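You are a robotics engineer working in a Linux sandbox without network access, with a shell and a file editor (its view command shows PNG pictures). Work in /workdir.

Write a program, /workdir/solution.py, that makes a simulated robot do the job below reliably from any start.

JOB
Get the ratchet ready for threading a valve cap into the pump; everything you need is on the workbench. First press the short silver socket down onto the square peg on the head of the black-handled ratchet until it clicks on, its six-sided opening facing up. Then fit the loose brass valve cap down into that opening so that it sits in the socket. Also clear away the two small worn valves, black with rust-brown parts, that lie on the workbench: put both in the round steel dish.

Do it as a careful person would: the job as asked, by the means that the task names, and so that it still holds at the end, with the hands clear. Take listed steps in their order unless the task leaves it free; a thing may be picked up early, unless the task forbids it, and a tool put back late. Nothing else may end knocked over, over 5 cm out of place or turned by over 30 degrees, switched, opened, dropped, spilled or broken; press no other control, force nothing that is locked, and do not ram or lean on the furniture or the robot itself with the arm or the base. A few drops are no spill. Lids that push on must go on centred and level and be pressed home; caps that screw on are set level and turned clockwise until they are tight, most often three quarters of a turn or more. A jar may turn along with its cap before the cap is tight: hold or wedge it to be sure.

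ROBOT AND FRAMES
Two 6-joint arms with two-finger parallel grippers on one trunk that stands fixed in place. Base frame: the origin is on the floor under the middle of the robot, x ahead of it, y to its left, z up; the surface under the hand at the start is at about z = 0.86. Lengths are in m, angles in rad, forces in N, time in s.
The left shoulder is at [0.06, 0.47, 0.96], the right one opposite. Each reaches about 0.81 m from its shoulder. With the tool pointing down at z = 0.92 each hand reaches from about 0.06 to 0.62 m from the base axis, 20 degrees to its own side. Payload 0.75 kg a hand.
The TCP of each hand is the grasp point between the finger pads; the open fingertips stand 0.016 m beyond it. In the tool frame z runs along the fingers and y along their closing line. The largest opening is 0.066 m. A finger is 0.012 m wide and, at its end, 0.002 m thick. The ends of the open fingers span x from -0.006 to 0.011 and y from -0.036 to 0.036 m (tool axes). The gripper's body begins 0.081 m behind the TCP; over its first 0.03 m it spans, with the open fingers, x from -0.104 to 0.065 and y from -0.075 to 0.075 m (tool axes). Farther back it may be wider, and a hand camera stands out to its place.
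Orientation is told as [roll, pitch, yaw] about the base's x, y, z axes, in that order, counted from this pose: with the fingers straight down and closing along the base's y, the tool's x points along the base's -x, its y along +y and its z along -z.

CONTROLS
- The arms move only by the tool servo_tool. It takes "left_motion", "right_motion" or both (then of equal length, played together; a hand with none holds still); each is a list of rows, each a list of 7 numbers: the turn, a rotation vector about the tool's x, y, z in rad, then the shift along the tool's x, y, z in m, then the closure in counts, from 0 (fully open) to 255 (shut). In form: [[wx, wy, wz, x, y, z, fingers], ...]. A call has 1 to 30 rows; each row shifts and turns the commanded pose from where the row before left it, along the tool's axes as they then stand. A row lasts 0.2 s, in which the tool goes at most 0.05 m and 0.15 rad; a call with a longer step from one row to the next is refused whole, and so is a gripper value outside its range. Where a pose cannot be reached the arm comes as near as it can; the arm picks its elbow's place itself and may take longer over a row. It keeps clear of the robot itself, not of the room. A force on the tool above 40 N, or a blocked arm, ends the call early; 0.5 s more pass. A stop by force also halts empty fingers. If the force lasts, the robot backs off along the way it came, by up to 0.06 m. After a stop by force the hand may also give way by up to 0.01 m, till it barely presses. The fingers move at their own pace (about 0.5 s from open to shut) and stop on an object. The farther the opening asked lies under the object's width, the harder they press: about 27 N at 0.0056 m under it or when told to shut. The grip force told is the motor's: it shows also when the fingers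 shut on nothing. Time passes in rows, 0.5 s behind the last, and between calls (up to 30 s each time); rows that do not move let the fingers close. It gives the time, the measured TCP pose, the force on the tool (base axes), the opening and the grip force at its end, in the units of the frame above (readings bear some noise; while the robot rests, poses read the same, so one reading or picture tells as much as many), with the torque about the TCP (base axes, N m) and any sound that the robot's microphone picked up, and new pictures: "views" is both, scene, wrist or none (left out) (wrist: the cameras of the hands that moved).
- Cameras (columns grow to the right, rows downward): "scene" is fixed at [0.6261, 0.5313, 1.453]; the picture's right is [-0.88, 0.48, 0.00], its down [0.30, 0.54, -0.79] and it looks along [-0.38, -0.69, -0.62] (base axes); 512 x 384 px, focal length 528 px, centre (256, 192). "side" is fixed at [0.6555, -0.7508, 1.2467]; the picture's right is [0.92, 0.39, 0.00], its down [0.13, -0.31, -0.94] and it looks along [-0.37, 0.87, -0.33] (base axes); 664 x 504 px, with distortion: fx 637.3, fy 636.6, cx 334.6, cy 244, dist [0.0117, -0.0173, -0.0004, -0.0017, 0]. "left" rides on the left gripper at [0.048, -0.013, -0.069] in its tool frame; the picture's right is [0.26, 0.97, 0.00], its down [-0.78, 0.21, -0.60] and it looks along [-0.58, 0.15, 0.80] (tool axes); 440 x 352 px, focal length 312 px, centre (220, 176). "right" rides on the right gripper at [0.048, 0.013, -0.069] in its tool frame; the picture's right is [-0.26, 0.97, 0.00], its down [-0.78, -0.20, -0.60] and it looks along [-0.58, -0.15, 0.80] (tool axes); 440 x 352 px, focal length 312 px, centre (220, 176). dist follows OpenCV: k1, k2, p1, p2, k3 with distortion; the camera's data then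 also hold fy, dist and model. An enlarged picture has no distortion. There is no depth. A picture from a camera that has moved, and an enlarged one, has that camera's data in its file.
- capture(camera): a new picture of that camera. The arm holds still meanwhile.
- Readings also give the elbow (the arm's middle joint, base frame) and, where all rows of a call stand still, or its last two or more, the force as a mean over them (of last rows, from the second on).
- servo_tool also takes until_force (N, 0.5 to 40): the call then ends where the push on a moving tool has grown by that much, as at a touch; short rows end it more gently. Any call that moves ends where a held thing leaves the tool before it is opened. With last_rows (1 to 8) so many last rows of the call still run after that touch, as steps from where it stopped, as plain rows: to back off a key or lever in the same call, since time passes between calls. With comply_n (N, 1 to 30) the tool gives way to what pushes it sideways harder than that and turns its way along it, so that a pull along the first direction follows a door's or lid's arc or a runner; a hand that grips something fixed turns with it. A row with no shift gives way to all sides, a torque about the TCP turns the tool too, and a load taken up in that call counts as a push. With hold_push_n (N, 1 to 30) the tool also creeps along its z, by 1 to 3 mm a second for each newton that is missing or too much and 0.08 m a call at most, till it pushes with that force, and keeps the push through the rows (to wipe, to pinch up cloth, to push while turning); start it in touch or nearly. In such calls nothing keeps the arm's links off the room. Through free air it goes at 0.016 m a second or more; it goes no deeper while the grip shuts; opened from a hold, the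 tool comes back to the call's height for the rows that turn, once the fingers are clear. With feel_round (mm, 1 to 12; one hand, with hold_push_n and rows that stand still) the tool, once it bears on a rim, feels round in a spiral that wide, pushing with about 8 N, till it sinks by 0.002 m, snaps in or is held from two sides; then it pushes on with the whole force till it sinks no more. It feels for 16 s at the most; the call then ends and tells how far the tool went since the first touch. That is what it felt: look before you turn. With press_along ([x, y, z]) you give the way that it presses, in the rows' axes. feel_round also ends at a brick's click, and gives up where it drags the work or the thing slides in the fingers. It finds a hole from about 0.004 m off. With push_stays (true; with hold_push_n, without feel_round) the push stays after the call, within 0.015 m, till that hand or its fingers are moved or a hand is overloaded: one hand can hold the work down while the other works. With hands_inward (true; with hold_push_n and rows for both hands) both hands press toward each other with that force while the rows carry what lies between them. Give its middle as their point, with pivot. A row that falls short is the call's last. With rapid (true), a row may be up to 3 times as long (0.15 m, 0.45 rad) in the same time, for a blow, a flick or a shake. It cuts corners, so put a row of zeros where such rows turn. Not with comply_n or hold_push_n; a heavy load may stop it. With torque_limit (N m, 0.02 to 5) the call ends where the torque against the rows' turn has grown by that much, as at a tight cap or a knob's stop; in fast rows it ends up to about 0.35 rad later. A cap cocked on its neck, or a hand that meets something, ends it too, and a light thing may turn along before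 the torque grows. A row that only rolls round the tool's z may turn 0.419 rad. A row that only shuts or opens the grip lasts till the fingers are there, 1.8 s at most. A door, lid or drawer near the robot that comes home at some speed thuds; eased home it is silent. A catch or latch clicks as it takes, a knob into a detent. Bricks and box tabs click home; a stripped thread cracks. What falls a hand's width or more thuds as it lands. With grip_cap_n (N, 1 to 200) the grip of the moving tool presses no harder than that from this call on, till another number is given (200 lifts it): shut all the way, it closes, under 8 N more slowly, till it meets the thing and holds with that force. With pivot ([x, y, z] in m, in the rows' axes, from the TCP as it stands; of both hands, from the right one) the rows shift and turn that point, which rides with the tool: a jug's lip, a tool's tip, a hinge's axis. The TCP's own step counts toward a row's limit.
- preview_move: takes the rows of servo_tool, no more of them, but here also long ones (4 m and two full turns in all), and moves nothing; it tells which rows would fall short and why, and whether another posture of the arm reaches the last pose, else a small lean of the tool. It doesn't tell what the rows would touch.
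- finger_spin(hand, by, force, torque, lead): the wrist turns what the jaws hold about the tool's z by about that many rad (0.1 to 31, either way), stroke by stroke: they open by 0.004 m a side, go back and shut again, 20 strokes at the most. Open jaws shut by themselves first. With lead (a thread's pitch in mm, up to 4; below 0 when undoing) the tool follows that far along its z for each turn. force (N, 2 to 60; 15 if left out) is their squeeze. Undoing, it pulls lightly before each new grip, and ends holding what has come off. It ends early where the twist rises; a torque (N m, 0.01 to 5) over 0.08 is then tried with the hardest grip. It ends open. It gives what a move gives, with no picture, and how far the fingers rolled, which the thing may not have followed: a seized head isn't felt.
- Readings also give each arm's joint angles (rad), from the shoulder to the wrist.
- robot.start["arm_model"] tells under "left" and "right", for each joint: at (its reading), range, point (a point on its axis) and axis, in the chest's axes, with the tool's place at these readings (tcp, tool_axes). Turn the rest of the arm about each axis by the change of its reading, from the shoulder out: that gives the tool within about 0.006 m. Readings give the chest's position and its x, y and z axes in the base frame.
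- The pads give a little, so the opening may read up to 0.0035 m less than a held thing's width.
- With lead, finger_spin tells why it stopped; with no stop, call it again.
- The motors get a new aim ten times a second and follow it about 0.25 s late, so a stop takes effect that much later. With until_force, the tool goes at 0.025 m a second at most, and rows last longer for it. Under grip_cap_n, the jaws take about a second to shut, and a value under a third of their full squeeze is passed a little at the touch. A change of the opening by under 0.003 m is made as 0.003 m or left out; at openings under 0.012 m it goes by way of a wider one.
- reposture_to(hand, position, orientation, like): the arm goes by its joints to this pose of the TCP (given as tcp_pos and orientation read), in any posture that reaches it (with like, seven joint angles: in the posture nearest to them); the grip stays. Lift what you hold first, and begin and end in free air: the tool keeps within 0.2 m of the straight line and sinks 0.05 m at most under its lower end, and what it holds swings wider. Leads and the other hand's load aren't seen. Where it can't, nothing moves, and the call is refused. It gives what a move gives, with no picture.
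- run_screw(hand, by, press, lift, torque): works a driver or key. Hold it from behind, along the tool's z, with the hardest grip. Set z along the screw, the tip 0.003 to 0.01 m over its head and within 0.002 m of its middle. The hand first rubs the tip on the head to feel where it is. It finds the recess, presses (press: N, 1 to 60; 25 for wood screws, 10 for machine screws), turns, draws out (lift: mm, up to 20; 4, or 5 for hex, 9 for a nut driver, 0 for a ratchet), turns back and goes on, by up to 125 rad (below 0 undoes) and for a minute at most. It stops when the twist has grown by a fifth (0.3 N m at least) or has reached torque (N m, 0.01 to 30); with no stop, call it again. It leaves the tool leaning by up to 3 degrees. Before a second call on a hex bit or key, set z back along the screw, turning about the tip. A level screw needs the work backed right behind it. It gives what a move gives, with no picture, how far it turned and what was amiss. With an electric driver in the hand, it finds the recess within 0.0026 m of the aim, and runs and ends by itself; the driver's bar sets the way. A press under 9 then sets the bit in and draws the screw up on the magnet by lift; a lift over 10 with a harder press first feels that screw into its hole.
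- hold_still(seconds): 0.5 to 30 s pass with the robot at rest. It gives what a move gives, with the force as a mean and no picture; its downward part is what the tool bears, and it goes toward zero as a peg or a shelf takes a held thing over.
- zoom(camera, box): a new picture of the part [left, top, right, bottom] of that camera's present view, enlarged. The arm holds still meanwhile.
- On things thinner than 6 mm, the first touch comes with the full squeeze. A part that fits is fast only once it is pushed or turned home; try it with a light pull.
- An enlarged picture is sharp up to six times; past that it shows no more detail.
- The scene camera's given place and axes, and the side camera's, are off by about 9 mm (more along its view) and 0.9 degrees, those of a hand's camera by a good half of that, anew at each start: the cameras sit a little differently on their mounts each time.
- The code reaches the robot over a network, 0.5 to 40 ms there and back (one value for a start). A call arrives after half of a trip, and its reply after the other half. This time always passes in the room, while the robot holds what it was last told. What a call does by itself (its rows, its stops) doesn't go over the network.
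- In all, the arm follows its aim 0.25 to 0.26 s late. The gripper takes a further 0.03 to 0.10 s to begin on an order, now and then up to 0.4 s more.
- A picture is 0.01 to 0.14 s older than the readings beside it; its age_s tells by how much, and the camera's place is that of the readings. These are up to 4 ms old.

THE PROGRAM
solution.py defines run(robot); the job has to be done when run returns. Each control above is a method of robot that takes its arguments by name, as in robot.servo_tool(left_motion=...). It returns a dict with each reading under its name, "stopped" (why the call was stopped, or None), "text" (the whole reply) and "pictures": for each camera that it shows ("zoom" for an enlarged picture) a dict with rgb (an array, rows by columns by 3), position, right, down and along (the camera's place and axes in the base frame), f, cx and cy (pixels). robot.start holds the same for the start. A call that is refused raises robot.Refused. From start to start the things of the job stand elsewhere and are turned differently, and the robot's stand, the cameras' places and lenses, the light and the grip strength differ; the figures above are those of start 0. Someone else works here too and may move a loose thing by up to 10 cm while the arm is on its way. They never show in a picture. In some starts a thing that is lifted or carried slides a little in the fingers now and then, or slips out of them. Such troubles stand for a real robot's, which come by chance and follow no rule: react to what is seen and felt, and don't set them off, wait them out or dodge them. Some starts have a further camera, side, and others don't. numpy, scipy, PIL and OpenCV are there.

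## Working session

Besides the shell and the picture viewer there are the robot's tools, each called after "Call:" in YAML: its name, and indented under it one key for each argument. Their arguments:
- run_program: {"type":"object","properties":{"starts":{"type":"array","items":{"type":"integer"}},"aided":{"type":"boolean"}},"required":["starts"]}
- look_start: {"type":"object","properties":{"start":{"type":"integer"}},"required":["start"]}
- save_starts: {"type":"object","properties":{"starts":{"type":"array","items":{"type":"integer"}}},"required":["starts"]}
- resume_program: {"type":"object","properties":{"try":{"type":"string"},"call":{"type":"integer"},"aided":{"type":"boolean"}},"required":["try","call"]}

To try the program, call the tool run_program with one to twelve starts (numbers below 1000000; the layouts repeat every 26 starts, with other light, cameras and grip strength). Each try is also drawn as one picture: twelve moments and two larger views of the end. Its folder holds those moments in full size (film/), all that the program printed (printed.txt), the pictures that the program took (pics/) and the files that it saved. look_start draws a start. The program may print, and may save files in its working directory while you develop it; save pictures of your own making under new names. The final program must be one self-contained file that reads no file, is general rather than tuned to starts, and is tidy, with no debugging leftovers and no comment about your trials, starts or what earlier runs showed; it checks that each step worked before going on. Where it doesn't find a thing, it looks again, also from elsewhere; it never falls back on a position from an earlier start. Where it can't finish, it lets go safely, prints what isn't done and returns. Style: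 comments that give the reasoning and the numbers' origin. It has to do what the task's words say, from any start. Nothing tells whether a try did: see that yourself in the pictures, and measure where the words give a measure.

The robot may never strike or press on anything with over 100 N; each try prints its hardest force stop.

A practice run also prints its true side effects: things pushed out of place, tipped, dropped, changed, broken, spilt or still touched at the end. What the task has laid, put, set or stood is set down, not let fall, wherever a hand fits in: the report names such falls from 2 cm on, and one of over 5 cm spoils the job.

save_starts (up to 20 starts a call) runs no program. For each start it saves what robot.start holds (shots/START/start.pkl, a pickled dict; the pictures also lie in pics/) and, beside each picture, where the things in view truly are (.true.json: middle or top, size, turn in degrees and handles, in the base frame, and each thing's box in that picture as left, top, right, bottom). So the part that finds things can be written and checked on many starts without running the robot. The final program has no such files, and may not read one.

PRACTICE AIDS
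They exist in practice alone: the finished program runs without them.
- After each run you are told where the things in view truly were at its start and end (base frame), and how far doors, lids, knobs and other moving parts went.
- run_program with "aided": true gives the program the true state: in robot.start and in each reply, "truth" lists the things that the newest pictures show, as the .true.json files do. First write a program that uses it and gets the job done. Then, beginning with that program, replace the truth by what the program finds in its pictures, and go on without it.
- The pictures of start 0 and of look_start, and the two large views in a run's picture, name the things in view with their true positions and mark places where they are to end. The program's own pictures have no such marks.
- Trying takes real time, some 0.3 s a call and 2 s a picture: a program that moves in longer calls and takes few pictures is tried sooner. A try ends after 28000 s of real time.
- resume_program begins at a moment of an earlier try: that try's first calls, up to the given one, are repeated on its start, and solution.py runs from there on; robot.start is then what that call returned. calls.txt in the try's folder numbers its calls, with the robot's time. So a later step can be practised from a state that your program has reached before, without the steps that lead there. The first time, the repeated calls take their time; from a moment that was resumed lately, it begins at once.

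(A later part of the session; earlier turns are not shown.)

```bash
cd /workdir && cat p4_see.py
```

```text
# ---------------------------------------------------------------- the shapes, as measured in the pictures

def socket_shape():
    shape = Shape().body(0.0122, 0, 0.008, lower_rim=True).body(0.015, 0.012, 0.027)
    shape.marking(0.0144, 0.032).marking(0.0136, 0.032, 6, spacing=0.001)
    shape.marking(0.0122, 0, face=-UP, spacing=0.003).marking(0.0068, 0, 4, face=-UP)
    for corner in np.arange(6) * np.pi / 3:         # the walls of the opening, as far down as they are always seen
        wall, before = -heading(corner + np.pi / 6), -heading(corner - np.pi / 6)
        top, beside = 0.0131 * heading(np.array([corner, corner + np.pi / 3])) + 0.031 * UP
        shape.line(top - 0.004 * UP, top, wall, before, spacing=0.001).line(top, beside, wall, wall)
    return shape


def cap_shape():
    shape = Shape().body(0.0063, 0, 0.007, lower_rim=True).body(0.0099, 0.007, 0.0143, lower_rim=True)
    shape.body(0.0121, 0.0159, 0.0171, lower_rim=True).body(0.0127, 0.0171, 0.0241, 6)
    shape.marking(0.0112, 0.025).marking(0.0051, 0.025)
    for flat in (np.arange(6) + 0.5) * np.pi / 3:   # the chamfer draws an arch along the top of each flat
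        for corner in (flat - np.pi / 6, flat + np.pi / 6):
            shape.line(0.0127 * heading(corner) + 0.0241 * UP, 0.011 * heading(flat) + 0.025 * UP,
                       heading(flat), UP + 0.7 * heading(flat), spacing=0.001)
    return shape


def valve_shape():
    shape = Shape().body(0.0075, 0, 0.0032, lower_rim=True).body(0.0081, 0.0032, 0.0075, lower_rim=True)
    shape.marking(0.0048, 0.018).marking(0.0017, 0.018)
    for rib in np.arange(4) * np.pi / 2:
        out = heading(rib)
        for side in (heading(rib - np.pi / 2), heading(rib + np.pi / 2)):
            low, knee, top = (radius * out + 0.00135 * side + z * UP
                              for radius, z in ((0.0077, 0.0075), (0.0077, 0.0145), (0.0048, 0.0175)))
            shape.line(low, knee, out, out + side / 2, spacing=0.001)
            shape.line(knee, top, out + 0.6 * UP, out + 0.6 * UP, spacing=0.001)
    return shape


def peg_shape():
    """The square peg and the dark disc it stands on."""
    lower, upper = (Shape.corners(0.00627, z, 4) for z in (PEG_TOP - PEG_LENGTH, PEG_TOP))
    shape = Shape().marking(0.01175, PEG_TOP - PEG_LENGTH)
    for k in range(4):
        face, before = heading((k + 1) * np.pi / 2), heading(k * np.pi / 2)
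        shape.line(lower[k], upper[k], face, before, spacing=0.001)
        shape.line(upper[k], upper[k + 1], face, UP, spacing=0.0007)
        shape.line(lower[k], lower[k + 1], face, face, spacing=0.002)
    return shape


def dish_shape():
    return Shape().marking(DISH_RADIUS, DISH_HEIGHT, spacing=0.004)


def fingers_shape(opening):
    """The edges of both fingers that the hand's camera sees, those of the three-cornered hole in each among them."""
    shape = Shape()
    for side in (-1, 1):
        at = partial(finger_point, opening, side)
        edges = [(at(0, -0.8), at(0, 0.8), 0.0008), (at(0.001, -1), at(0.035, -1), 0.002),
                 (at(0.01, 1), at(0.028, 1), 0.002), (at(0.001, 1, True), at(0.018, 1, True), 0.0015)]
        for slope in (0.195, -0.351):
            start, end = (np.r_[slope * back - 0.0011, at(0.0178 + back, 0)[1:]] for back in (0.001, 0.016))
            edges.append((start, end, 0.0012))
        for start, end, spacing in edges:
            shape.line(start, end, -UP, -UP, spacing=spacing)
    return shape


SHAPES = {"socket": socket_shape(), "cap": cap_shape(), "valve": valve_shape(), "peg": peg_shape(), "dish": dish_shape()}

# How far a fit may stray, along and about the base's axes. The hand's camera is up to 6 degrees off its reading.
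STANDING = [0.02, 0.02, 0.005, 0.05, 0.05, 0.3]
TIPPED = [0.02, 0.02, 0.005, 0.2, 0.2, 0.3]
IN_HAND = [0.004, 0.004, 0.004, 0.15, 0.15, 0.15]
HEIGHTS = (-0.007, 0.0, 0.007)      # how far the bench may seem to lie off its true height


def locate(view, near, radius, yaws=(0.0,)):
    """Measure a thing anew that is known roughly; yaws are turns about its own axis to try."""
    guesses = [replace(near, foot=near.foot + lift * UP, axes=near.axes @ turn(yaw * UP))
               for yaw in yaws for lift in HEIGHTS]
    return search(view, SHAPES[near.kind], guesses, radius, STANDING if near.tilt < 0.3 else TIPPED)


def identify(view, kind, place):
    """Measure a loose part near the place, which may be standing, lying on its side or upside down."""
    spins = [turn(part * KINDS[kind].period * UP) for part in (0, 0.25, 0.5, 0.75)]
    lying = turn([0, KINDS[kind].lying_tilt, 0])
    rests = [(spins, HEIGHTS, STANDING, 0.04),      # standing is by far the likeliest, so it gets a head start
             ([turn(yaw * UP) @ lying @ spin for yaw in YAWS for spin in spins[::2]], (0.0,), TIPPED, 0.0),
             ([turn([np.pi, 0, 0]) @ spin for spin in spins], HEIGHTS, STANDING, 0.0)]
    fits = []
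    for poses, lifts, slack, head_start in rests:
        guesses = [Thing(kind, place, axes).resting(place + lift * UP) for axes in poses for lift in lifts]
        fit = search(view, SHAPES[kind], guesses, 0.018, slack)
        fits.append((fit.score + head_start, fit))
    return max(fits, key=lambda entry: entry[0])[1]


def engraving_votes(view, socket):
    """For each of the socket's six flats, how much this view speaks for the size being engraved over it.

    The engraving is a bright band 78 degrees wide, 19 to 24 mm up, and is centred over a side of the square hole.
    """
    around = np.radians(np.arange(0, 360, 4))
    outward = heading(around) @ socket.axes.T
    heights = np.array([0.0155, 0.0165, 0.026, 0.027, 0.0195, 0.0205, 0.0215, 0.0225])
    points = socket.foot + heights[:, None, None] * socket.axis + 0.015 * outward
    sight = view.eye - points[-1]
    seen = ((sight * outward).sum(1) > 0.3 * np.linalg.norm(sight, axis=1)) & view.shows(view.pixels(points)).all(0)
    level = np.log(sample(view.rgb, view.pixels(points)).mean(2) + 10)
    votes = (np.abs(level[4:].mean(0) - level[:4].mean(0)) / 0.2).clip(0, 1) - 0.35
    return np.array([votes[seen & (np.abs(nearest(around - flat, 0, 2 * np.pi)) < 0.62)].sum()
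                     for flat in (np.arange(6) + 0.5) * np.pi / 3])


# ---------------------------------------------------------------- spotting things by colour

class Chart:
    """A view redrawn as seen from straight above, sorted into brass, bright steel and black against the grey mat."""

    CELL = 0.002
    AREA = np.array([[0.24, -0.42], [0.585, 0.42]])     # from the bench's front edge to the washer, as far as both arms reach
    MARGIN = 0.03
    LEVEL = BENCH + 0.018

    def __init__(self, view):
        self.view = view
        xs, ys = (np.arange(low - self.MARGIN, high + self.MARGIN, self.CELL) for low, high in self.AREA.T)
        self.places = np.dstack([*np.meshgrid(xs, ys, indexing="ij"), np.full((len(xs), len(ys)), self.LEVEL)])
        pixels, rays = view.pixels(self.places), self.places - view.eye
        steep = -rays[..., 2] > 0.4 * np.linalg.norm(rays, axis=-1)     # a flatter view smears things too much
        self.known = view.shows(pixels) & steep & (view.depth(self.places) > 0.02)
        self.inside = self.known & np.all(np.abs(self.places[..., :2] - self.AREA.mean(0)) < np.ptp(self.AREA, axis=0) / 2, -1)
        # Colours are taken relative to the mat, which fills most of any view: that cancels exposure and colour cast.
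        level = np.log(sample(view.rgb, pixels) + 10)
        mat = np.median(level[self.inside], axis=0) if self.inside.any() else 0
        red, green, blue = np.moveaxis(level - mat, -1, 0)
        yellow = ((red - blue - 0.15) / 0.25).clip(0, 1) * ((green - blue - 0.8 * (red - green)) / 0.05).clip(0, 1)
        self.brass = yellow * self.known
        self.warmth = self.brass * (red - green)    # brass is about 0.12 redder than it is green, yellow plastic 0.02
        self.bright = ((blue - 0.35) / 0.35).clip(0, 1) * (1 - yellow) * self.known
        self.black = ((-0.2 - blue) / 0.3).clip(0, 1) * (1 - yellow) * self.known

    def mean(self, feature, outer, inner=0.0):
        """The mean of a feature over a disc or ring round each cell."""
        cells = np.arange(-int(outer / self.CELL), int(outer / self.CELL) + 1) * self.CELL
        radius = np.hypot(*np.meshgrid(cells, cells))
        ring = ((radius <= outer) & (radius >= inner)).astype(np.float32)
        return cv2.filter2D(feature.astype(np.float32), -1, ring / ring.sum(), borderType=cv2.BORDER_CONSTANT)

    def peaks(self, score, apart, least):
        """The cells where a score is highest within the given distance."""
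        score = cv2.GaussianBlur(score.astype(np.float32), (0, 0), 1.5)
        size = 2 * int(apart / self.CELL) + 1
        highest = cv2.dilate(score, cv2.getStructuringElement(cv2.MORPH_ELLIPSE, (size, size)))
        return [tuple(cell) for cell in np.argwhere((score >= highest) & (score > least) & self.inside)]

    def lead(self, kind, cell, height, score, yaw=0.0):
        """A thing standing on the bench, such that its part at this height shows at the cell."""
        ray = self.places[cell] - self.view.eye
        place = self.view.eye + ray * (BENCH + height - self.view.eye[2]) / ray[2]
        return Thing(kind, np.r_[place[:2], BENCH], turn(yaw * UP), float(score))

    def ratchets(self):
        """The likeliest place for a bright head and shank with a black handle behind and bare mat on both sides."""
        shank, handle = np.arange(0.04, 0.125, 0.02), np.arange(0.145, 0.22, 0.018)
        pad = int(RATCHET_LENGTH / self.CELL) + 2
        # Half of the handle is gloss, so half black counts in full.
        bright, black, bare = (np.pad(cv2.GaussianBlur(feature.astype(np.float32), (0, 0), 1), pad)
                               for feature in (self.bright, 0.4 + 1.2 * self.black, self.known - self.bright))
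        parts = [(bright, 1, [(-0.011, 0), (0, -0.01), (0, 0.01), (0.02, -0.007), (0.02, 0.007)]),
                 (bare, 1, 0.028 * heading(np.radians(np.arange(90, 271, 30)))[:, :2]),
                 (bright, 3, [(along, 0) for along in shank]),
                 (bare, 3, [(along, across) for along in shank[1:] for across in (-0.016, 0.016)]),
                 (black, 1, [(along, across) for along in handle for across in (-0.005, 0.005)])]
        cells = np.argwhere(self.inside & (self.mean(self.bright, 0.014) > 0.4))
        leads = []
        for yaw in np.radians(np.arange(0, 360, 3)) if len(cells) else ():
            score = 1.0
            for feature, power, probes in parts:
                steps = np.round(np.array(probes) @ turn(yaw * UP)[:2, :2].T / self.CELL).astype(int) + pad
                score *= np.mean([feature[tuple((cells + step).T)] for step in steps], axis=0).clip(0, 1) ** power
            leads.append(self.lead("ratchet", tuple(cells[score.argmax()]), 0.02, score.max(), yaw))
        return [likeliest(leads)] if leads else []

    def dishes(self):
        """Wide bright patches, scored by how well the dish's rim fits them."""
        score = self.mean(self.bright, 0.07) - self.mean(self.bright, 0.1, 0.088)
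        return [locate(self.view, self.lead("dish", cell, 0.028, 0), 0.03) for cell in self.peaks(score, 0.05, 0.3)]

    def parts(self, fixtures):
        """Likely sockets, caps and valves, apart from the glare of the ratchet and the dish."""
        clear = np.ones(self.known.shape, bool)
        for thing in fixtures:
            clear &= self.outside(thing)
        bright = self.bright * clear
        brass, lit = self.mean(self.brass, 0.012), self.mean(np.maximum(self.brass, bright), 0.012)
        whole, black, warmth = self.mean(self.known, 0.018), self.mean(self.black, 0.012), self.mean(self.warmth, 0.012)
        leads = []
        for cell in self.peaks(self.mean(self.brass, 0.008) * (0.5 + lit), 0.016, 0.03):
            hue = np.clip((warmth[cell] / brass[cell] - 0.03) / 0.04, 0, 1)
            if lit[cell] > 0.5:
                leads.append(self.lead("cap", cell, KINDS["cap"].glint, hue * lit[cell] * min(1, 3 * brass[cell])))
            elif whole[cell] > 0.9:     # a sliver of the cap at the edge of the view would pass for a valve
                leads.append(self.lead("valve", cell, KINDS["valve"].glint, hue * min(1, 4 * brass[cell] + black[cell])))
        patches = cv2.morphologyEx((bright > 0.4).astype(np.uint8), cv2.MORPH_CLOSE, np.ones((3, 3), np.uint8))
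        for patch in cv2.findContours(patches, cv2.RETR_EXTERNAL, cv2.CHAIN_APPROX_SIMPLE)[0]:
            (column, row), sides, _ = cv2.minAreaRect(patch)
            cell = round(row), round(column)
            if 0.014 < min(sides) * self.CELL and max(sides) * self.CELL < 0.052 and self.inside[cell]:
                fill = min(1, cv2.contourArea(patch) * self.CELL ** 2 / (np.pi * 0.013 ** 2))
                leads.append(self.lead("socket", cell, KINDS["socket"].glint, fill * whole[cell] ** 4 - 3 * brass[cell]))
        return [lead for lead in leads if lead.score > 0.1]

    def outside(self, thing):
        """The cells that do not show the ratchet or the dish."""
        shown = np.zeros(self.known.shape, bool)
        for height in (0.005, 0.02, 0.032) if thing.kind == "ratchet" else (0.0, 0.02, DISH_HEIGHT):
            rays = self.places - self.view.eye
            points = (self.view.eye + rays * (BENCH + height - self.view.eye[2]) / rays[..., 2:]).reshape(-1, 3)
            gap = thing.extent(points)[0] if thing.kind == "ratchet" else np.hypot(*(points - thing.foot)[:, :2].T) - DISH_RADIUS
            shown |= gap.reshape(shown.shape) < 0.002
        return ~shown


# ---------------------------------------------------------------- hands

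class Hand(Arm):
    """An arm with its camera and what it holds."""

    def __init__(self, robot, name):
        super().__init__(robot, name)
        self.fingers_seen = None    # the fingers' pose in the tool frame, going by the camera's given place
        self.held = None            # in the tool frame

    def picture(self):
        return self.robot.capture(camera=self.name)["pictures"][self.name]

    def calibrate(self, pictures):
        """Find how the camera sits on its mount, from where it sees the open fingers.

        The pictures, the last of them from the present pose, are averaged: the fingers stay and the rest fades.
        """
        mean = np.exp(np.mean([np.log(picture["rgb"] + 10.0) for picture in pictures], axis=0)) - 10
        view = View({**pictures[-1], "rgb": mean}, self.axes.T, -self.axes.T @ self.tcp)
        guesses = [Thing("fingers", view.axes[2] * depth) for depth in np.arange(-0.018, 0.02, 0.003)]
        fit = search(view, fingers_shape(self.opening), guesses, 0.016, [0.02] * 3 + [0.008] * 3, view.axes[2])
        log('calib', self.name, mm(fit.foot), round(fit.score, 2))  #D
        if self.fingers_seen is None or fit.score > self.fingers_seen.score:
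            self.fingers_seen = fit

    def view_of(self, picture, tcp, axes):
        """The view of a picture taken at this pose, with the camera placed so that it sees the fingers where they are."""
        rotation = axes @ self.fingers_seen.axes.T @ axes.T
        view = View(picture, rotation, tcp - rotation @ (tcp + axes @ self.fingers_seen.foot))
        for side in (-1, 1):
            view.block(finger_points(self.opening, side, 0.052) @ axes.T + tcp)
        return view

    def look(self):
        """A new view. What the hand holds is measured in it, since it may have slid, and is then masked out."""
        view = self.view_of(self.picture(), self.tcp, self.axes)
        if self.held:
            if self.held.kind != "valve":       # too little of a valve shows between the fingers
                self.measure_load(view)
            view.block(self.load.hull())
        return view

    def measure_load(self, view):
        hold, turns = self.tcp + self.axes @ HOLD, np.radians([-28, -14, 0, 14, 28])
        rotations = [turn(self.axes @ [roll, pitch, 0]) for roll in turns for pitch in turns]
        guesses = [self.load.moved(rotation, hold - rotation @ hold) for rotation in rotations]
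        fit = search(view, SHAPES[self.held.kind], guesses, 0.01, IN_HAND, view.axes[2])
        show('load', view, fit, self.load)  #D
        if fit.score < 0.33:
            raise Setback(f"the {fit.kind} is not to be seen in the hand")
        self.load = fit

    @property
    def load(self):
        """What the hand holds, in the base frame."""
        return self.held.moved(self.axes, self.tcp)

    @load.setter
    def load(self, thing):
        self.held = thing.moved(self.axes.T, -self.axes.T @ self.tcp)

    def carrying_to(self, goal):
        """The TCP and axes at which the held thing has this pose."""
        axes = goal.axes @ self.held.axes.T
        return goal.foot - axes @ self.held.foot, axes
```

```bash
cd /workdir && cat d1_aided.py; cat d0_log.py; cat vt.py
```

```text
def tf(r,name): return [t for t in r['truth'] if t['name']==name]
def things_of(r):
    out=[]
    for t in r['truth']:
        k=NM.get(t['name'])
        if not k: continue
        c=np.array(t['centre'])
        if k in KINDS: out.append(Thing(k,c-KINDS[k].height/2*UP,np.radians(t['yaw']),score=t['tilt']))
        elif k=='dish': out.append(Thing(k,np.r_[c[:2],BENCH]))
        else:
            w=tf(r,'ratchet wrench')
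            y=w[0]['yaw'] if w else -90
            out.append(Thing(k,np.r_[c[:2],BENCH],np.radians(y+180),score=np.radians(5.5+y+90+t['now'])))
    return out
class Job:
    def __init__(s,robot):
        s.robot=robot;s.arms=[Arm(robot,'left'),Arm(robot,'right')];s.things=things_of(robot.start)
    def shot(s,arm,tag):
        r=s.robot.capture(camera=arm.name);keep(tag,arm,r,arm.name);s.pic=r['pictures'][arm.name];return things_of(r)
    def zoom(s,arm,X,half,tag):
        p=s.pic;d=X-p['position'];z=d@p['along'];u,v=p['cx']+p['f']*(d@p['right'])/z,p['cy']+p['f']*(d@p['down'])/z
        b=np.array([u-half,v-0.8*half,u+half,v+0.8*half]);b[::2]+=max(0,-b[0])-max(0,b[2]-440);b[1::2]+=max(0,-b[1])-max(0,b[3]-352)
        r=s.robot.zoom(camera=arm.name,box=[int(x) for x in b]);keep(tag,arm,r,'zoom')
    def see(s,arm,thing,tag):
        l=[t for t in s.shot(arm,tag) if t.kind==thing.kind]
        return min(l,key=lambda t:span(t.foot,thing.foot)) if l else None
    def park(s,arm,y=0.29):
        arm.travel(np.array([0.27,-arm.mirror*y,1.13]),hand_axes(0,-0.1),1.0,0.045)
    def survey(s):
        seen=[]
        for a in s.arms:
            if a.closure: a.fingers(FULL_OPENING)
            s.park(a);seen+=s.shot(a,'survey')
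        for a in s.arms:
            s.park(a,0.09);seen+=s.shot(a,'survey');s.park(a)
        s.things=[]
        for t in seen:
            if not any(u.kind==t.kind and span(u.foot,t.foot)<0.005 for u in s.things): s.things.append(t)
    def one(s,k): return [t for t in s.things if t.kind==k][0]
    def fetch(s,t,arms,leans=ALL_LEANS):
        k=KINDS[t.kind];oth=[u for u in s.things if u is not t];op=k.width+0.024
        yaws=ALL_YAWS if t.kind=='valve' else t.yaw+np.arange(6)*np.pi/3
        hold=t.foot+k.grip_height*UP
        ways=[next(approaches(a,hold,yaws,leans,op,oth),None) for a in arms]
        w=min([w for w in ways if w],key=lambda w:w.cost);a=w.arm
        log('fetch',t.kind,a.name,'cost %.1f yaw %.0f lean %.0f'%(w.cost,np.degrees(w.yaw),np.degrees(w.lean)))
        back=w.axes[:,2]*0.04/w.axes[2,2];a.fingers(op);a.travel(w.tcp(hold)+back,w.axes,0.98);a.place(w.tcp(hold)+back,w.axes,tries=1)
        n=s.see(a,t,'hover_'+t.kind)
        if n is None or span(n.foot,t.foot)>0.005: log('MOVED before hover',t.kind,n and (mm(n.foot-t.foot),n.score));raise Setback('moved')
        a.shift(-0.9*back);a.place(w.tcp(hold),w.axes,0.0015,2);log('  err',mm(a.tcp-w.tcp(hold)),mm(a.lag))
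        n=s.see(a,t,'around_'+t.kind)
        if n is None or span(n.foot,t.foot)>0.005: log('MOVED after hover',t.kind,n and (mm(n.foot-t.foot),n.score));raise Setback('moved')
        a.fingers(0);log('  opening',a.opening);s.held=t.kind
        a.shift(0.012*UP,0.004);n=s.see(a,t,'held_'+t.kind);log('  held',mm(n.foot-t.foot),n.score,np.degrees(n.yaw-t.yaw))
        s.things.remove(t)
        return w,n
    def socket(s):
        w,n=s.fetch(s.one('socket'),s.arms[:1],np.radians([15,22]));a=w.arm;peg=s.one('ratchet')
        foot=a.axes.T@(n.foot-a.tcp);S=a.axes.T@turn([0,0,nearest(n.yaw,w.yaw,np.pi/3)])
        def pose(yaw,tilt,d,z):
            R=turn(np.cross(-UP,heading(u))*tilt)@turn([0,0,yaw])@S.T
            return peg.foot+(PEG_TOP+z)*UP+d-R@foot,R
        T=np.radians(20)
        for att in range(6):
            out=bearing(peg.foot-a.shoulder);u=nearest(peg.score+np.pi/4,out,np.pi/2);U=heading(u)
            key=np.radians([30,60,0][att%3])
            for rep in range(3):
                yaw=nearest(peg.score+key,out,np.pi/2)
                look=pose(yaw,T,-0.030*heading(yaw+np.pi/2),0.011)
                a.travel(*look,look[0][2],0.025);a.place(*look,tries=1)
                seen=s.shot(a,'look_peg');s.zoom(a,peg.foot+0.028*UP,60,'zoom_peg')
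                n=[t for t in seen if t.kind=='socket'][0];old=peg;peg=[t for t in seen if t.kind=='ratchet'][0]
                ax=a.axes@S[:,2];f=n.foot+0.016*UP-0.016*ax;log('  inhand change',mm(a.axes.T@(f-a.tcp)-foot),'tilt',n.score,'peg moved',mm(peg.foot-old.foot));foot=a.axes.T@(f-a.tcp)
                if span(peg.foot,old.foot)<0.01:break
            yaw=nearest(peg.score+key,yaw,np.pi/2);u=nearest(peg.score+np.pi/4,u,np.pi/2);U=heading(u)
            D=0.0042
            a.place(*pose(yaw,T,-D*U,0.003));log('  hover err',mm(a.tcp-pose(yaw,T,-D*U,0.003)[0]),'q',a.q.round(2))
            def tr(tag):
                e=a.tcp+a.axes@foot-peg.foot-PEG_TOP*UP;log('    ',tag,'along %.1f across %.1f z %.1f'%(e@U*1e3,e@np.cross(UP,U)*1e3,e[2]*1e3),a.reply[a.name+'_contact_force'],'snap' in a.reply['text']);return e
            a.follow([pose(yaw,T,-D*U,z) for z in (0.001,-0.0015,-0.003)]);tr('low')
            for c in (0,1):
                a.follow([pose(yaw,T,D*U*(c-j/3),-0.003) for j in (2,1,0)]);tr('slide')
            for f in (0.75,0.5,0.25,0):
                a.follow([pose(yaw,T*g,D*U,-0.003-0.005*(1-g)) for g in (f+0.17,f+0.08,f)]);e=tr('up')
            seen=s.shot(a,'after_try');n=[t for t in seen if t.kind=='socket'][0];p2=[t for t in seen if t.kind=='ratchet'][0]
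            log('TRY',att,'depth',mm(e[2]),'true z',mm(n.foot[2]-0.8925),'rel',mm(n.foot-p2.foot)[:2],'relyaw %.1f'%np.degrees(nearest(n.yaw-p2.score,0,np.pi/2)),'tilt',n.score,'drive %.1f'%np.degrees(p2.score-peg.score),'drag',mm(p2.foot-peg.foot))
            if e[2]<-0.0045:
                for k in range(8):
                    J=a.forward(a.q)[2];a.play([a.commanded_joints()+J[:3].T@-UP*0.015]);tr('press')
                    if 'snap' in a.reply['text']:break
                a.restart_path();a.follow([(a.tcp,a.axes)]);a.fingers(0.05);a.shift(-0.045*a.axes[:,2])
                seen=s.shot(a,'seated');n=[t for t in seen if t.kind=='socket'][0];log('SEATED',n.foot,n.score)
                s.things=[t for t in s.things if t.kind!='ratchet']+[n,[t for t in seen if t.kind=='ratchet'][0]];return
            a.shift(0.012*UP,0.003);peg=p2
        raise RuntimeError('no fit')
    def cap(s):
        w,n=s.fetch(s.one('cap'),s.arms[:1]);a=w.arm;so=s.one('socket')
        foot=a.axes.T@(n.foot-a.tcp);S=a.axes.T@turn([0,0,nearest(n.yaw,w.yaw,np.pi/3)])
        def pose(d,z):
            R=turn([0,0,yaw])@S.T
            return so.foot+(0.032+z)*UP+d-R@foot,R
        yaw=nearest(so.yaw,bearing(so.foot-a.shoulder),np.pi/3)
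        look=pose(-0.030*heading(yaw+np.pi/2),0.010);a.travel(*look,look[0][2],0.025);a.place(*look,tries=1)
        seen=s.shot(a,'look_socket');n=[t for t in seen if t.kind=='cap'][0];so=[t for t in seen if t.kind=='socket'][0];foot=a.axes.T@(n.foot-a.tcp)
        yaw+=nearest(so.yaw-n.yaw,0,np.pi/3)
        a.place(*pose(0,0.004));n=s.see(a,n,'over_socket');log('   over',mm(n.foot-so.foot-0.032*UP),n.score);foot=a.axes.T@(n.foot-a.tcp);a.place(*pose(0,0.003))
        for z in (-0.003,-0.008,-0.013,-0.018):
            a.follow([pose(0,z+dz) for dz in (0.004,0.002,0)]);n=s.see(a,Thing('cap',so.foot),'cap_in') if z<-0.015 else [t for t in things_of(a.reply) if t.kind=='cap'][0];log('   cap',mm(n.foot-so.foot-0.032*UP),n.score,np.degrees(nearest(n.yaw-so.yaw,0,np.pi/3)).round(),a.reply[a.name+'_contact_force'])
        a.fingers(0.046);a.shift(-0.04*a.axes[:,2]);n=s.see(a,n,'cap_done');log('CAP',mm(n.foot-so.foot-0.032*UP),n.score,np.degrees(nearest(n.yaw-so.yaw,0,np.pi/3)).round());s.things.append(n)
    def valve(s,t):
        d=s.one('dish');R=s.arms[1]
        k=KINDS['valve'];direct=next(approaches(R,t.foot+k.grip_height*UP,ALL_YAWS,ALL_LEANS,0.04,[u for u in s.things if u is not t]),None)
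        direct=direct is not None and direct.cost<4
        s.park(s.arms[0 if direct else 1])
        w,n=s.fetch(t,[R] if direct else s.arms[:1]);a=w.arm
        if direct: spots=[d.foot+0.025*heading(y)+0.014*UP for y in np.arange(6)*np.pi/3]
        else: spots=[np.array([x,y,BENCH]) for x in (0.3,0.35,0.4,0.44) for y in (-0.1,-0.05,0,0.05)]
        best=[]
        for p in spots:
            if not direct and span(p,d.foot)<0.1:continue
            c=next(approaches(a,p+k.grip_height*UP,ALL_YAWS,[w.lean] if not direct else ALL_LEANS[ALL_LEANS<=w.lean+1e-6],0.03,s.things),None)
            c2=next(approaches(R,p+k.grip_height*UP,ALL_YAWS,ALL_LEANS,0.04,s.things),None)
            if c and c2: best.append((c.cost+c2.cost+3*abs(c.lean-w.lean),c,p))
        _,c,p=min(best,key=lambda b:b[0]);tcp=c.tcp(p+k.grip_height*UP)
        a.travel(tcp+0.045*UP,c.axes,0.955,0.025);a.place(tcp+0.045*UP,c.axes,tries=1);n=s.see(a,d,'look_dish')
        if direct and span(n.foot,d.foot)>0.005: log('MOVED dish',mm(n.foot-d.foot))
        a.shift(-0.04*UP,0.012);a.place(tcp,c.axes,tries=1);n=s.see(a,replace(t,foot=p),'set_valve');log('  set',mm(n.foot-p),n.score)
        a.fingers(0.03);a.shift(0.06*UP);n=s.see(a,n,'valve_done');log('VALVE',direct,n.foot,n.score);s.things.append(n)
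    def go(s):
        for rnd in range(6):
            s.survey()
            try:
                for k in ('socket','cap'):
                    t=s.one(k)
                    if t.score>20 and t.foot[2]<0.87:
                        log('TIPPED',k);a=s.arms[0];w=next(approaches(a,t.foot+0.03*UP,ALL_YAWS,ALL_LEANS,0.05,[]))
                        a.travel(w.tcp(t.foot+0.02*UP)-0.05*w.axes[:,2],w.axes,0.98);s.shot(a,'lying_'+k)
                if s.one('socket').foot[2]<0.87 and s.one('socket').score<20: s.socket()
                if s.one('cap').foot[2]<0.87 and s.one('cap').score<20 and s.one('socket').foot[2]>0.87: s.cap()
                while True:
                    l=[t for t in s.things if t.kind=='valve' and span(t.foot,s.one('dish').foot)>0.07]
                    if not l:break
                    s.valve(l[0])
                break
            except Setback as e:
                log('SETBACK',e,[a.tcp for a in s.arms if a.tcp[2]<1],max(a.reply['clock'] for a in s.arms))
                for a in s.arms:
                    if a.tcp[2]<1.0:
                        a.fingers(0.05);s.shot(a,'setback');a.shift(0.06*UP);s.shot(a,'setback')
        s.survey()
def run(robot):
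    try: Job(robot).go()
    except Exception:
        import traceback;log(traceback.format_exc()[-600:])
import builtins, pickle
_LOG=open('log.txt','w')
def log(*a): builtins.print(*a,file=_LOG,flush=True)
np.set_printoptions(legacy='1.25',suppress=True,linewidth=200)
def mm(v): return (np.array(v)*1e3).round(1)
NM={'wrench socket':'socket','brass valve cap':'cap','worn valve':'valve','steel parts dish':'dish','ratchet wrench drive':'ratchet'}
DATA=[]
def keep(tag,arm,reply,cam):
    p=dict(reply['pictures'][cam]);p['png']=cv2.imencode('.png',p.pop('rgb'))[1]
    DATA.append(dict(tag=tag,arm=arm.name,pic=p,tcp=arm.tcp,axes=arm.axes,opening=arm.opening,truth=reply.get('truth'),clock=arm.reply['clock']))
    pickle.dump(DATA,open('data.pkl','wb'))
from tools import *
def log(*a): print(*a)
def mm(v): return (np.array(v)*1e3).round(1)
_show=show
def show(*a): pass
exec(''.join(open(f).read() for f in ('p0_head.py','p1_arm.py','p2_plan.py','p3_fit.py','p4_see.py')))
np.set_printoptions(legacy='1.25',suppress=True,linewidth=200,precision=2)
def draw(view,items,box=None,scale=2,gain=1.0):
    im=np.clip(view.rgb*gain,0,255).astype(np.uint8)
    if box is None: box=(0,0,im.shape[1],im.shape[0])
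    M=np.float32([[scale,0,-scale*box[0]],[0,scale,-scale*box[1]]])
    im=cv2.warpAffine(im,M,(int(scale*(box[2]-box[0])),int(scale*(box[3]-box[1]))),flags=cv2.INTER_CUBIC)
    for k,fit in enumerate(items):
        _,px,_=SHAPES[fit.kind].outline(view,fit.axes,fit.foot)
        for p in px: cv2.circle(im,tuple(np.round((p-box[:2])*scale*8).astype(int).clip(-99999,99999).tolist()),8,[(255,0,0),(0,255,255),(0,255,0)][k%3],-1,cv2.LINE_AA,3)
    return im
def crop(view,items,size=220,m=1.25,gain=1.3):
    f=items[0];_,px,_=SHAPES[f.kind].outline(view,f.axes,f.foot);c=(px.min(0)+px.max(0))/2;h=np.ptp(px,axis=0).max()/2*m
    b=np.r_[c-h,c+h];return draw(view,items,b,size/(b[2]-b[0]),gain)
MOUNTS=pickle.load(open('mounts.pkl','rb'))
def view_of(d):
    h=Hand.__new__(Hand);h.opening=d['opening']
    if 'seen' in d: h.fingers_seen=Thing('fingers',*d['seen'])
    else: x=MOUNTS[d['id'].split('#')[0].replace('s','_start')+d['arm']];h.fingers_seen=Thing('fingers',x[:3],turn(x[3:]))
    return h.view_of(d['pic'],d['tcp'],d['axes'])
NM={'socket':'wrench socket','cap':'brass valve cap','valve':'worn valve','dish':'steel parts dish','peg':'ratchet wrench drive','ratchet':'ratchet wrench drive'}
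def true_of(d,kind,near=None):
    l=[t for t in d['truth'] if t['name']==NM[kind]]
    if not l: return None
    return min(l,key=lambda t:span(t['centre'],d['tcp'] if near is None else near))
```

```bash
cd /workdir && cat tools.py; ls runs | tail -8; ls runs/029_* | head -30; cat t_sv.py
```

```text
import json,glob,pickle,numpy as np
def truth(s):
    out={}
    for f in sorted(glob.glob(f'shots/{s}/pics/*.true.json')):
        for t in json.load(open(f))['things']:
            out[(t['name'],tuple(t['centre']))]=t
    return list(out.values())
def start(s): return pickle.load(open(f'shots/{s}/start.pkl','rb'))
from PIL import Image, ImageDraw
def montage(files,out,cols=4,size=(440,352),labels=None):
    rows=(len(files)+cols-1)//cols
    W=Image.new('RGB',(size[0]*cols,size[1]*rows))
    for i,f in enumerate(files):
        im=(Image.open(f) if isinstance(f,str) else Image.fromarray(f)).convert('RGB').resize(size,Image.LANCZOS)
        ImageDraw.Draw(im).text((3,3),labels[i] if labels else (f.split('/')[-1] if isinstance(f,str) else str(i)),fill=(255,255,0))
        W.paste(im,(size[0]*(i%cols),size[1]*(i//cols)))
    W.save(out)
import cv2
def loadpic(f):
    j=json.load(open(f.replace('.png','.json')));j={k:(np.array(v) if isinstance(v,list) else v) for k,v in j.items()}
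    j['rgb']=np.array(Image.open(f).convert('RGB'));return j
def pr(p,X):
    d=np.asarray(X)-p['position'];z=d@p['along']
    return np.stack([p['cx']+p['f']*(d@p['right'])/z,p['cy']+p['f']*(d@p['down'])/z],-1)
def topview(p,c,half,n=500):
    g=np.linspace(half,-half,n);X=np.stack(np.broadcast_arrays(c[0]+g[:,None],c[1]+g[None,:],c[2]),-1)
    uv=pr(p,X).astype(np.float32)-0.5
    return cv2.remap(p['rgb'],uv[...,0],uv[...,1],cv2.INTER_LINEAR)
def data(run):
    D=pickle.load(open(f'runs/{run}/data.pkl','rb'))
    for i,d in enumerate(D):
        d['pic']['rgb']=cv2.imdecode(d['pic'].pop('png'),1);d['id']='%s#%d'%(run.replace('_start','s'),i)
    return D
def show(D,out='m.png',cols=4,size=(440,352)): montage([d['pic']['rgb'] for d in D],out,cols,size,[d['id']+' '+d['tag'] for d in D])
import os
def runs(pat='02[789]_*'): return sorted(os.path.basename(os.path.dirname(f)) for f in glob.glob(f'runs/{pat}/data.pkl'))
def alldata(pat='02[789]_*'): return [d for r in runs(pat) for d in data(r)]
029_start14
029_start17
029_start18
029_start5
029_start6
029_start7
029_start8
029_start9
runs/029_start10:
calls.txt
data.pkl
film
film.png
log.txt
pics
printed.txt
solution.py

runs/029_start11:
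calls.txt
data.pkl
film
film.png
log.txt
pics
printed.txt
solution.py

runs/029_start12:
calls.txt
data.pkl
film
film.png
log.txt
pics
printed.txt
solution.py

exec(open('vt.py').read())
import time
HUE=[]
D=[d for d in alldata() if d['tag']=='survey'];t0=time.time();R={};Q={}
for d in D:
    c=Chart(view_of(d));rs=c.ratchets();ds=c.dishes();fx=[r for r in rs if r.score>0.3]+[x for x in ds if x.score>0.4]
    for x in rs+ds+c.parts(fx):
        t=true_of(d,x.kind,x.foot);e=span(x.foot,t['centre']) if t else 9
        R.setdefault((x.kind,e<0.045),[]).append((x.score,e,*x.foot[:2]))
for k in sorted(R):
    v=np.array(R[k]);print(k,len(v),'score',np.percentile(v[:,0],[0,5,25,50,75,95,100]),'err',np.percentile(v[:,1],[50,90,100])*1e3 if k[1] else '')
    if not k[1] and k[0] in KINDS: print('    ',[tuple(x) for x in v[v[:,0]>.4][:12,[0,2,3]].round(2).tolist()])
```

View /workdir/start0/pics/000_scene.png

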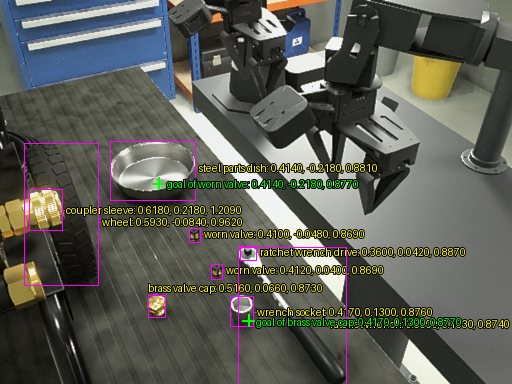

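```bash
cd /workdir && cat lay.py; python3 lay.py 2>&1 | head -30; cat runs/029_start10/log.txt | cut -c1-200 | head -60; cat runs/029_start10/printed.txt | tail -30 | cut -c1-250
```

```text
from tools import *
L=np.array([0.06,0.47]);R=np.array([0.06,-0.47])
for s in range(26):
    T=truth(s);o=[]
    def g(n): return [np.array(t['centre'][:2]) for t in T if t['name']==n]
    for n,k in (('ratchet wrench drive','P'),('wrench socket','S'),('brass valve cap','C'),('worn valve','V'),('steel parts dish','D')):
        for c in g(n): o.append('%s(%.2f,%5.2f|%2.0f,%2.0f)'%(k,*c,100*np.linalg.norm(c-L),100*np.linalg.norm(c-R)))
    print('%2d'%s,' '.join(o))
 0 P(0.36, 0.04|52,59) S(0.42, 0.13|49,70) C(0.52, 0.07|61,70) V(0.41,-0.05|63,55) V(0.41, 0.04|56,62) D(0.41,-0.22|77,43)
 1 P(0.31,-0.06|58,48) S(0.45, 0.01|60,62) C(0.46, 0.07|56,68) V(0.42,-0.05|63,55) V(0.47,-0.05|66,59) D(0.38,-0.23|77,40)
 2 P(0.31,-0.01|54,53) S(0.46, 0.23|47,80) C(0.40, 0.07|52,64) V(0.34,-0.07|61,49) V(0.39, 0.12|48,67) D(0.44,-0.20|77,46)
 3 P(0.31,-0.01|54,53) S(0.44, 0.11|52,70) C(0.47,-0.03|65,60) V(0.36, 0.05|52,60) V(0.41,-0.02|60,57) D(0.40,-0.20|75,43)
 4 P(0.36, 0.04|52,59) S(0.47, 0.29|45,87) C(0.51, 0.10|58,73) V(0.53,-0.08|72,60) V(0.39,-0.03|60,55) D(0.42,-0.19|75,45)
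 5 P(0.31,-0.01|54,53) S(0.46, 0.10|55,69) C(0.40, 0.21|42,76) V(0.38,-0.06|62,52) V(0.47, 0.01|62,62) D(0.38,-0.18|73,42)
 6 P(0.31,-0.01|54,53) S(0.37, 0.15|45,69) C(0.46, 0.07|57,67) V(0.30,-0.10|61,44) V(0.46, 0.14|52,73) D(0.33,-0.23|75,36)
 7 P(0.31,-0.01|54,53) S(0.42, 0.30|40,85) C(0.44,-0.01|61,60) V(0.37, 0.06|51,61) V(0.44,-0.09|67,54) D(0.30,-0.28|79,31)
 8 P(0.31,-0.01|54,53) S(0.28, 0.27|30,77) C(0.36, 0.13|45,67) V(0.47,-0.14|73,53) V(0.32,-0.05|58,50) D(0.42,-0.26|82,41)
 9 P(0.31,-0.01|54,53) S(0.44, 0.26|44,83) C(0.38, 0.24|39,78) V(0.35,-0.06|60,50) V(0.35, 0.01|55,56) D(0.36,-0.32|84,34)
10 P(0.36,-0.01|56,55) S(0.47, 0.26|46,83) C(0.46, 0.15|51,74) V(0.40,-0.03|61,56) V(0.47, 0.11|54,71) D(0.35,-0.28|81,34)
11 P(0.31,-0.01|54,53) S(0.36, 0.29|35,81) C(0.38, 0.00|56,57) V(0.39,-0.06|62,52) V(0.45, 0.05|57,65) D(0.36,-0.26|79,37)
12 P(0.31,-0.01|54,53) S(0.46, 0.06|57,66) C(0.39, 0.22|41,76) V(0.37,-0.09|64,49) V(0.43,-0.05|64,56) D(0.40,-0.24|79,41)
13 P(0.36,-0.01|56,55) S(0.43, 0.24|43,80) C(0.53, 0.16|56,79) V(0.36,-0.08|63,50) V(0.46, 0.13|53,72) D(0.37,-0.21|75,41)
14 P(0.36,-0.06|61,51) S(0.46, 0.23|47,81) C(0.41, 0.12|49,69) V(0.42, 0.00|59,60) V(0.31,-0.06|59,48) D(0.38,-0.32|85,35)
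15 P(0.31,-0.01|54,53) S(0.44, 0.20|47,77) C(0.43,-0.03|62,57) V(0.47,-0.03|65,60) V(0.36, 0.05|51,60) D(0.31,-0.25|76,34)
16 P(0.31,-0.01|54,53) S(0.44, 0.04|57,64) C(0.40, 0.23|42,78) V(0.30,-0.08|60,46) V(0.36, 0.01|55,56) D(0.43,-0.22|78,44)
17 P(0.31, 0.04|50,57) S(0.40, 0.34|37,88) C(0.45, 0.26|44,83) V(0.36, 0.09|49,63) V(0.46, 0.13|52,72) D(0.44,-0.15|73,49)
18 P(0.31, 0.04|50,57) S(0.46, 0.18|49,77) C(0.47, 0.06|58,67) V(0.42, 0.04|56,62) V(0.36,-0.01|56,55) D(0.36,-0.17|71,43)
19 P(0.31,-0.01|54,53) S(0.47, 0.21|48,79) C(0.43, 0.04|57,63) V(0.47,-0.13|73,53) V(0.38,-0.06|62,52) D(0.34,-0.26|79,35)
20 P(0.36,-0.01|56,55) S(0.46, 0.29|43,86) C(0.52, 0.03|63,68) V(0.41,-0.06|64,54) V(0.53,-0.10|74,60) D(0.45,-0.23|80,45)
21 P(0.36, 0.04|52,59) S(0.49, 0.19|52,79) C(0.49, 0.05|60,68) V(0.44, 0.01|60,61) V(0.40, 0.20|44,75) D(0.45,-0.21|79,46)
22 P(0.31, 0.04|50,57) S(0.45, 0.32|42,88) C(0.40, 0.13|48,69) V(0.46,-0.02|63,61) V(0.37, 0.01|55,58) D(0.42,-0.14|71,49)
23 P(0.31, 0.04|50,57) S(0.45, 0.26|44,83) C(0.41, 0.14|48,70) V(0.42,-0.05|63,55) V(0.43, 0.06|55,64) D(0.33,-0.22|74,37)
24 P(0.31,-0.01|54,53) S(0.43, 0.18|47,75) C(0.42, 0.09|52,67) V(0.37, 0.03|54,59) V(0.47, 0.03|61,65) D(0.42,-0.21|77,45)
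25 P(0.31, 0.04|50,57) S(0.40, 0.32|37,86) C(0.26, 0.20|34,70) V(0.45, 0.10|54,69) V(0.48,-0.04|66,60) D(0.35,-0.11|65,46)
fetch socket left cost 0.0 yaw -17 lean 15
MOVED before hover socket (array([-74.,  60.,   0.]), 0)
SETBACK moved [array([0.4515, 0.2598, 0.931 ])] 19.2
fetch socket left cost 0.0 yaw 330 lean 15
  err [-0.5 -1.2 -1.4] [  2.7   7.4  10.5 -13.4  -6.5  12.6]
  opening 0.0279
  held [-2.  2.  9.] 0 0.0
  inhand change [ 1.6  2.6 -0. ] tilt 20 peg moved [0. 0. 0.]
  hover err [-0.8  0.5  0.5] q [ 1.08  0.39  1.62 -0.28  0.57  0.31]
     low along -3.3 across 2.4 z 0.1 [-2.6, 3.2, 7.3] False
     slide along 0.4 across 0.9 z -0.9 [-12.1, 17.4, 1.3] False
     slide along 3.6 across 1.6 z -0.8 [-13.5, 19.3, 0.9] False
     up along 3.7 across 1.3 z -2.6 [-11.2, 16.9, -0.8] False
     up along 3.8 across 1.4 z -4.1 [-11.5, 17.2, -2.2] False
     up along 3.8 across 1.5 z -6.5 [-11.2, 17.7, -4.0] False
     up along 3.5 across 1.7 z -8.0 [-14.0, 20.5, -3.5] False
TRY 0 depth -8.0 true z -7.5 rel [0. 0.] relyaw -0.4 tilt 1 drive 0.9 drag [ 3. -1.  0.]
     press along 3.5 across 1.7 z -9.3 [-5.7, 7.6, 2.7] False
     press along 3.6 across 1.8 z -9.4 [-1.5, -1.0, 9.5] False
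     press along 3.6 across 1.8 z -9.8 [0.5, -1.9, 13.1] False
     press along 3.7 across 1.6 z -9.8 [2.8, -6.2, 19.2] False
     press along 3.4 across 1.7 z -10.1 [-5.3, 6.7, 15.1] False
     press along 3.3 across 1.4 z -11.4 [3.0, -6.1, 23.7] True
SEATED [ 0.363 -0.009  0.882] 0
fetch cap left cost 0.1 yaw -57 lean 15
  err [0.8 0.3 0.3] [ 4.1  4.9 13.3 -2.2 -8.   4.8]
  opening 0.021
  held [-1.  3.  9.] 1 0.0
   over [0.  0.  5.5] 1
   cap [-1.  -2.  -2.5] 0 -0.0 [2.9, -3.4, 6.8]
   cap [-1.  -2.  -8.5] 0 -0.0 [2.9, -4.1, 6.7]
   cap [ -1.   -2.  -11.5] 0 -0.0 [2.9, -3.6, 7.3]
   cap [ -1.   -2.  -12.5] 0 -0.0 [7.4, -12.2, 16.4]
CAP [ -1.   -2.  -16.5] 6 -3.0
fetch valve right cost 1.6 yaw 120 lean 15
  err [0.8 0.1 1.2] [ 2.2 11.7  6.9  4.4 -6.8  2.8]
  opening 0.0153
  held [-2. -1. 12.] 0 0.0
  set [ 5.5 -2.7  0. ] 4
VALVE True [ 0.367 -0.265  0.874] 0
fetch valve left cost 0.0 yaw -45 lean 15
  err [0.3 0.6 0. ] [ 5.4  5.5 14.  -6.4 -9.9  7.7]
  opening 0.0147
  held [-1.  2. 11.] 1 0.0
  set [4. 4. 2.] 1
VALVE False [ 0.304 -0.046  0.86 ] 0
fetch valve right cost 0.0 yaw 60 lean 15
  err [ 0.4 -0.1 -0.3] [ 3.2 17.5 -1.4  1.9 -1.8  5.6]
  opening 0.0123
  held [ 3. -2. 12.] 4 5.999999999999996
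Traceback (most recent call last):
  File "solution.py", line 524, in run
    try: Job(robot).go()
         ~~~~~~~~~~~~~^^
  File "solution.py", line 515, in go
    s.valve(l[0])
    ~~~~~~~^^^^^^
  File "solution.py", line 487, in valve
    w,n=s.fetch(t,[R] if direct else s.arms[:1]);a=w.arm
        ~~~~~~~^^^^^^^^^^^^^^^^^^^^^^^^^^^^^^^^^
```

```bash
cd /workdir && grep -h "^CAP" runs/02[6789]_*/log.txt | tr '\n' ';' | cut -c1-1500; echo; grep -h "^TRY" runs/029_*/log.txt | cut -c1-120; echo; grep -B6 "^CAP.* 1[0-9] " runs/02[789]_*/log.txt | cut -c1-150 | head -40
```

```text
CAP [ -1.    0.  -16.5] 2 -5.0;CAP [  2.    0.  -15.5] 13 1.0;CAP [ -1.   -2.  -16.5] 6 -3.0;CAP [  0.   -2.  -16.5] 5 3.0;CAP [  1.   -2.  -16.5] 6 2.0;CAP [  1.    1.  -16.5] 2 -1.0;CAP [  0.   -1.  -15.5] 15 -1.0;CAP [  0.    0.  -17.5] 0 0.0;CAP [  2.    1.  -16.5] 6 13.0;CAP [ -1.   -1.  -16.5] 6 0.0;

TRY 0 depth -8.0 true z -7.5 rel [0. 0.] relyaw -0.4 tilt 1 drive 0.9 drag [ 3. -1.  0.]
TRY 0 depth -6.9 true z -8.5 rel [ 1. -1.] relyaw -0.3 tilt 5 drive -0.2 drag [1. 0. 0.]
TRY 0 depth 0.1 true z 0.5 rel [-1. -1.] relyaw 28.4 tilt 4 drive 1.1 drag [ 3. -3.  0.]
TRY 1 depth 0.7 true z 0.5 rel [-1.  0.] relyaw -31.5 tilt 3 drive 0.9 drag [ 4. -3.  0.]
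TRY 2 depth -2.6 true z -1.5 rel [ 1. -4.] relyaw -2.5 tilt 11 drive 0.0 drag [ 0. -1.  0.]
TRY 3 depth 0.9 true z 1.5 rel [ 0. -3.] relyaw 27.4 tilt 13 drive 1.1 drag [ 3. -1.  0.]
TRY 4 depth 0.7 true z 1.5 rel [ 0. -6.] relyaw -31.5 tilt 12 drive 0.9 drag [3. 3. 0.]
TRY 5 depth -5.2 true z -3.5 rel [ 1. -3.] relyaw -0.4 tilt 12 drive -1.1 drag [2. 0. 0.]
TRY 0 depth -1.2 true z 0.5 rel [2. 0.] relyaw 27.3 tilt 3 drive 1.2 drag [ 3. -4.  0.]
TRY 1 depth -0.5 true z 0.5 rel [ -3. -11.] relyaw -31.6 tilt 3 drive 1.0 drag [6. 6. 0.]
TRY 2 depth -9.3 true z -7.5 rel [0. 0.] relyaw -1.4 tilt 2 drive 0.8 drag [ 3. -3.  0.]
TRY 0 depth -0.4 true z 0.5 rel [-1.  0.] relyaw 29.6 tilt 0 drive 0.9 drag [ 4. -4.  0.]
TRY 1 depth 0.1 true z 0.5 rel [-3. -9.] relyaw -31.5 tilt 1 drive 2.1 drag [8. 5. 0.]
TRY 2 depth -8.6 true z -8.5 rel [-1.  0.] relyaw -0.4 tilt 1 drive 0.9 drag [ 4. -2.  0.]
TRY 0 depth -0.0 true z -0.5 rel [ 2. -2.] relyaw -31.4 tilt 6 drive 0.9 drag [ 4. -3.  0.]
TRY 1 depth -6.2 true z -6.5 rel [2. 0.] relyaw -1.4 tilt 9 drive 1.0 drag [ 4. -1.  0.]
TRY 0 depth 4.9 true z 2.5 rel [-1.  0.] relyaw 28.2 tilt 4 drive 0.3 drag [10. -1.  0.]
TRY 1 depth 1.8 true z 0.5 rel [ 0. -1.] relyaw -40.6 tilt 2 drive 8.7 drag [ 3. -2.  0.]
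TRY 2 depth -5.2 true z -8.5 rel [ 0. -1.] relyaw 1.1 tilt 5 drive -2.7 drag [2. 0. 0.]
TRY 0 depth 0.5 true z 0.5 rel [-1.  1.] relyaw 27.6 tilt 0 drive 1.9 drag [ 5. -6.  0.]
TRY 1 depth 0.4 true z 0.5 rel [ 0. -8.] relyaw -31.4 tilt 1 drive 1.0 drag [5. 4. 0.]
TRY 2 depth -8.6 true z -8.5 rel [0. 0.] relyaw -0.4 tilt 1 drive 0.0 drag [ 1. -1.  0.]
TRY 0 depth 4.1 true z 0.5 rel [-1.  1.] relyaw 29.6 tilt 2 drive 1.9 drag [ 6. -5.  0.]
TRY 1 depth -5.2 true z -6.5 rel [ -4. -15.] relyaw -30.4 tilt 4 drive 1.9 drag [9. 8. 0.]
TRY 0 depth -8.2 true z -8.5 rel [0. 0.] relyaw -1.4 tilt 3 drive -0.1 drag [ 2. -2.  0.]
TRY 0 depth 1.9 true z 0.5 rel [ 0. -1.] relyaw -31.4 tilt 1 drive 0.9 drag [ 4. -3.  0.]
TRY 1 depth -7.5 true z -8.5 rel [ 0. -1.] relyaw -1.4 tilt 3 drive 1.0 drag [4. 0. 0.]
TRY 0 depth 0.5 true z 0.5 rel [-1. -1.] relyaw 27.4 tilt 3 drive 1.1 drag [ 3. -2.  0.]
TRY 1 depth 0.6 true z 0.5 rel [-2.  1.] relyaw -31.6 tilt 1 drive 1.0 drag [ 4. -4.  0.]
TRY 2 depth 1.0 true z 1.5 rel [ 1. -3.] relyaw -2.2 tilt 12 drive 0.6 drag [5. 0. 0.]
TRY 3 depth 1.7 true z 1.5 rel [ 1. -2.] relyaw 27.6 tilt 13 drive 1.0 drag [ 2. -2.  0.]
TRY 4 depth 4.1 true z 1.5 rel [-3. -5.] relyaw -32.1 tilt 12 drive 0.7 drag [5. 1. 0.]
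TRY 5 depth -3.7 true z -2.5 rel [ 1. -3.] relyaw 0.6 tilt 15 drive -2.7 drag [1. 0. 0.]

runs/028_start4/log.txt-  err [-0.   0.5  0.5] [ 4.1 11.1  3.8  0.  -5.3  5.7]
runs/028_start4/log.txt-  opening 0.0218
runs/028_start4/log.txt-  held [-3. -2.  9.] 13 1.0000000000000013
runs/028_start4/log.txt-   cap [ 0.   1.  -7.5] 14 1.0 [0.8, -1.9, 5.4]
runs/028_start4/log.txt-   cap [  1.    1.  -12.5] 14 1.0 [2.7, -2.2, 5.0]
runs/028_start4/log.txt-   cap [  1.    0.  -15.5] 13 1.0 [2.0, -1.8, 10.2]
runs/028_start4/log.txt:CAP [  2.    0.  -15.5] 13 1.0
--
runs/029_start18/log.txt-  held [-5. -4. 11.] 27 -1.0000000000000013
runs/029_start18/log.txt-   over [0.  0.  2.5] 31
runs/029_start18/log.txt-   cap [-1.   1.  -2.5] 31 -0.0 [1.9, -2.3, 6.5]
runs/029_start18/log.txt-   cap [ 0.   0.  -4.5] 31 -0.0 [3.2, -1.9, 9.5]
runs/029_start18/log.txt-   cap [-1.   0.  -9.5] 31 -0.0 [2.1, -2.0, 9.3]
runs/029_start18/log.txt-   cap [ 0.  -1.  -9.5] 31 -0.0 [1.9, -0.8, 14.3]
runs/029_start18/log.txt:CAP [  0.   -1.  -15.5] 15 -1.0
```

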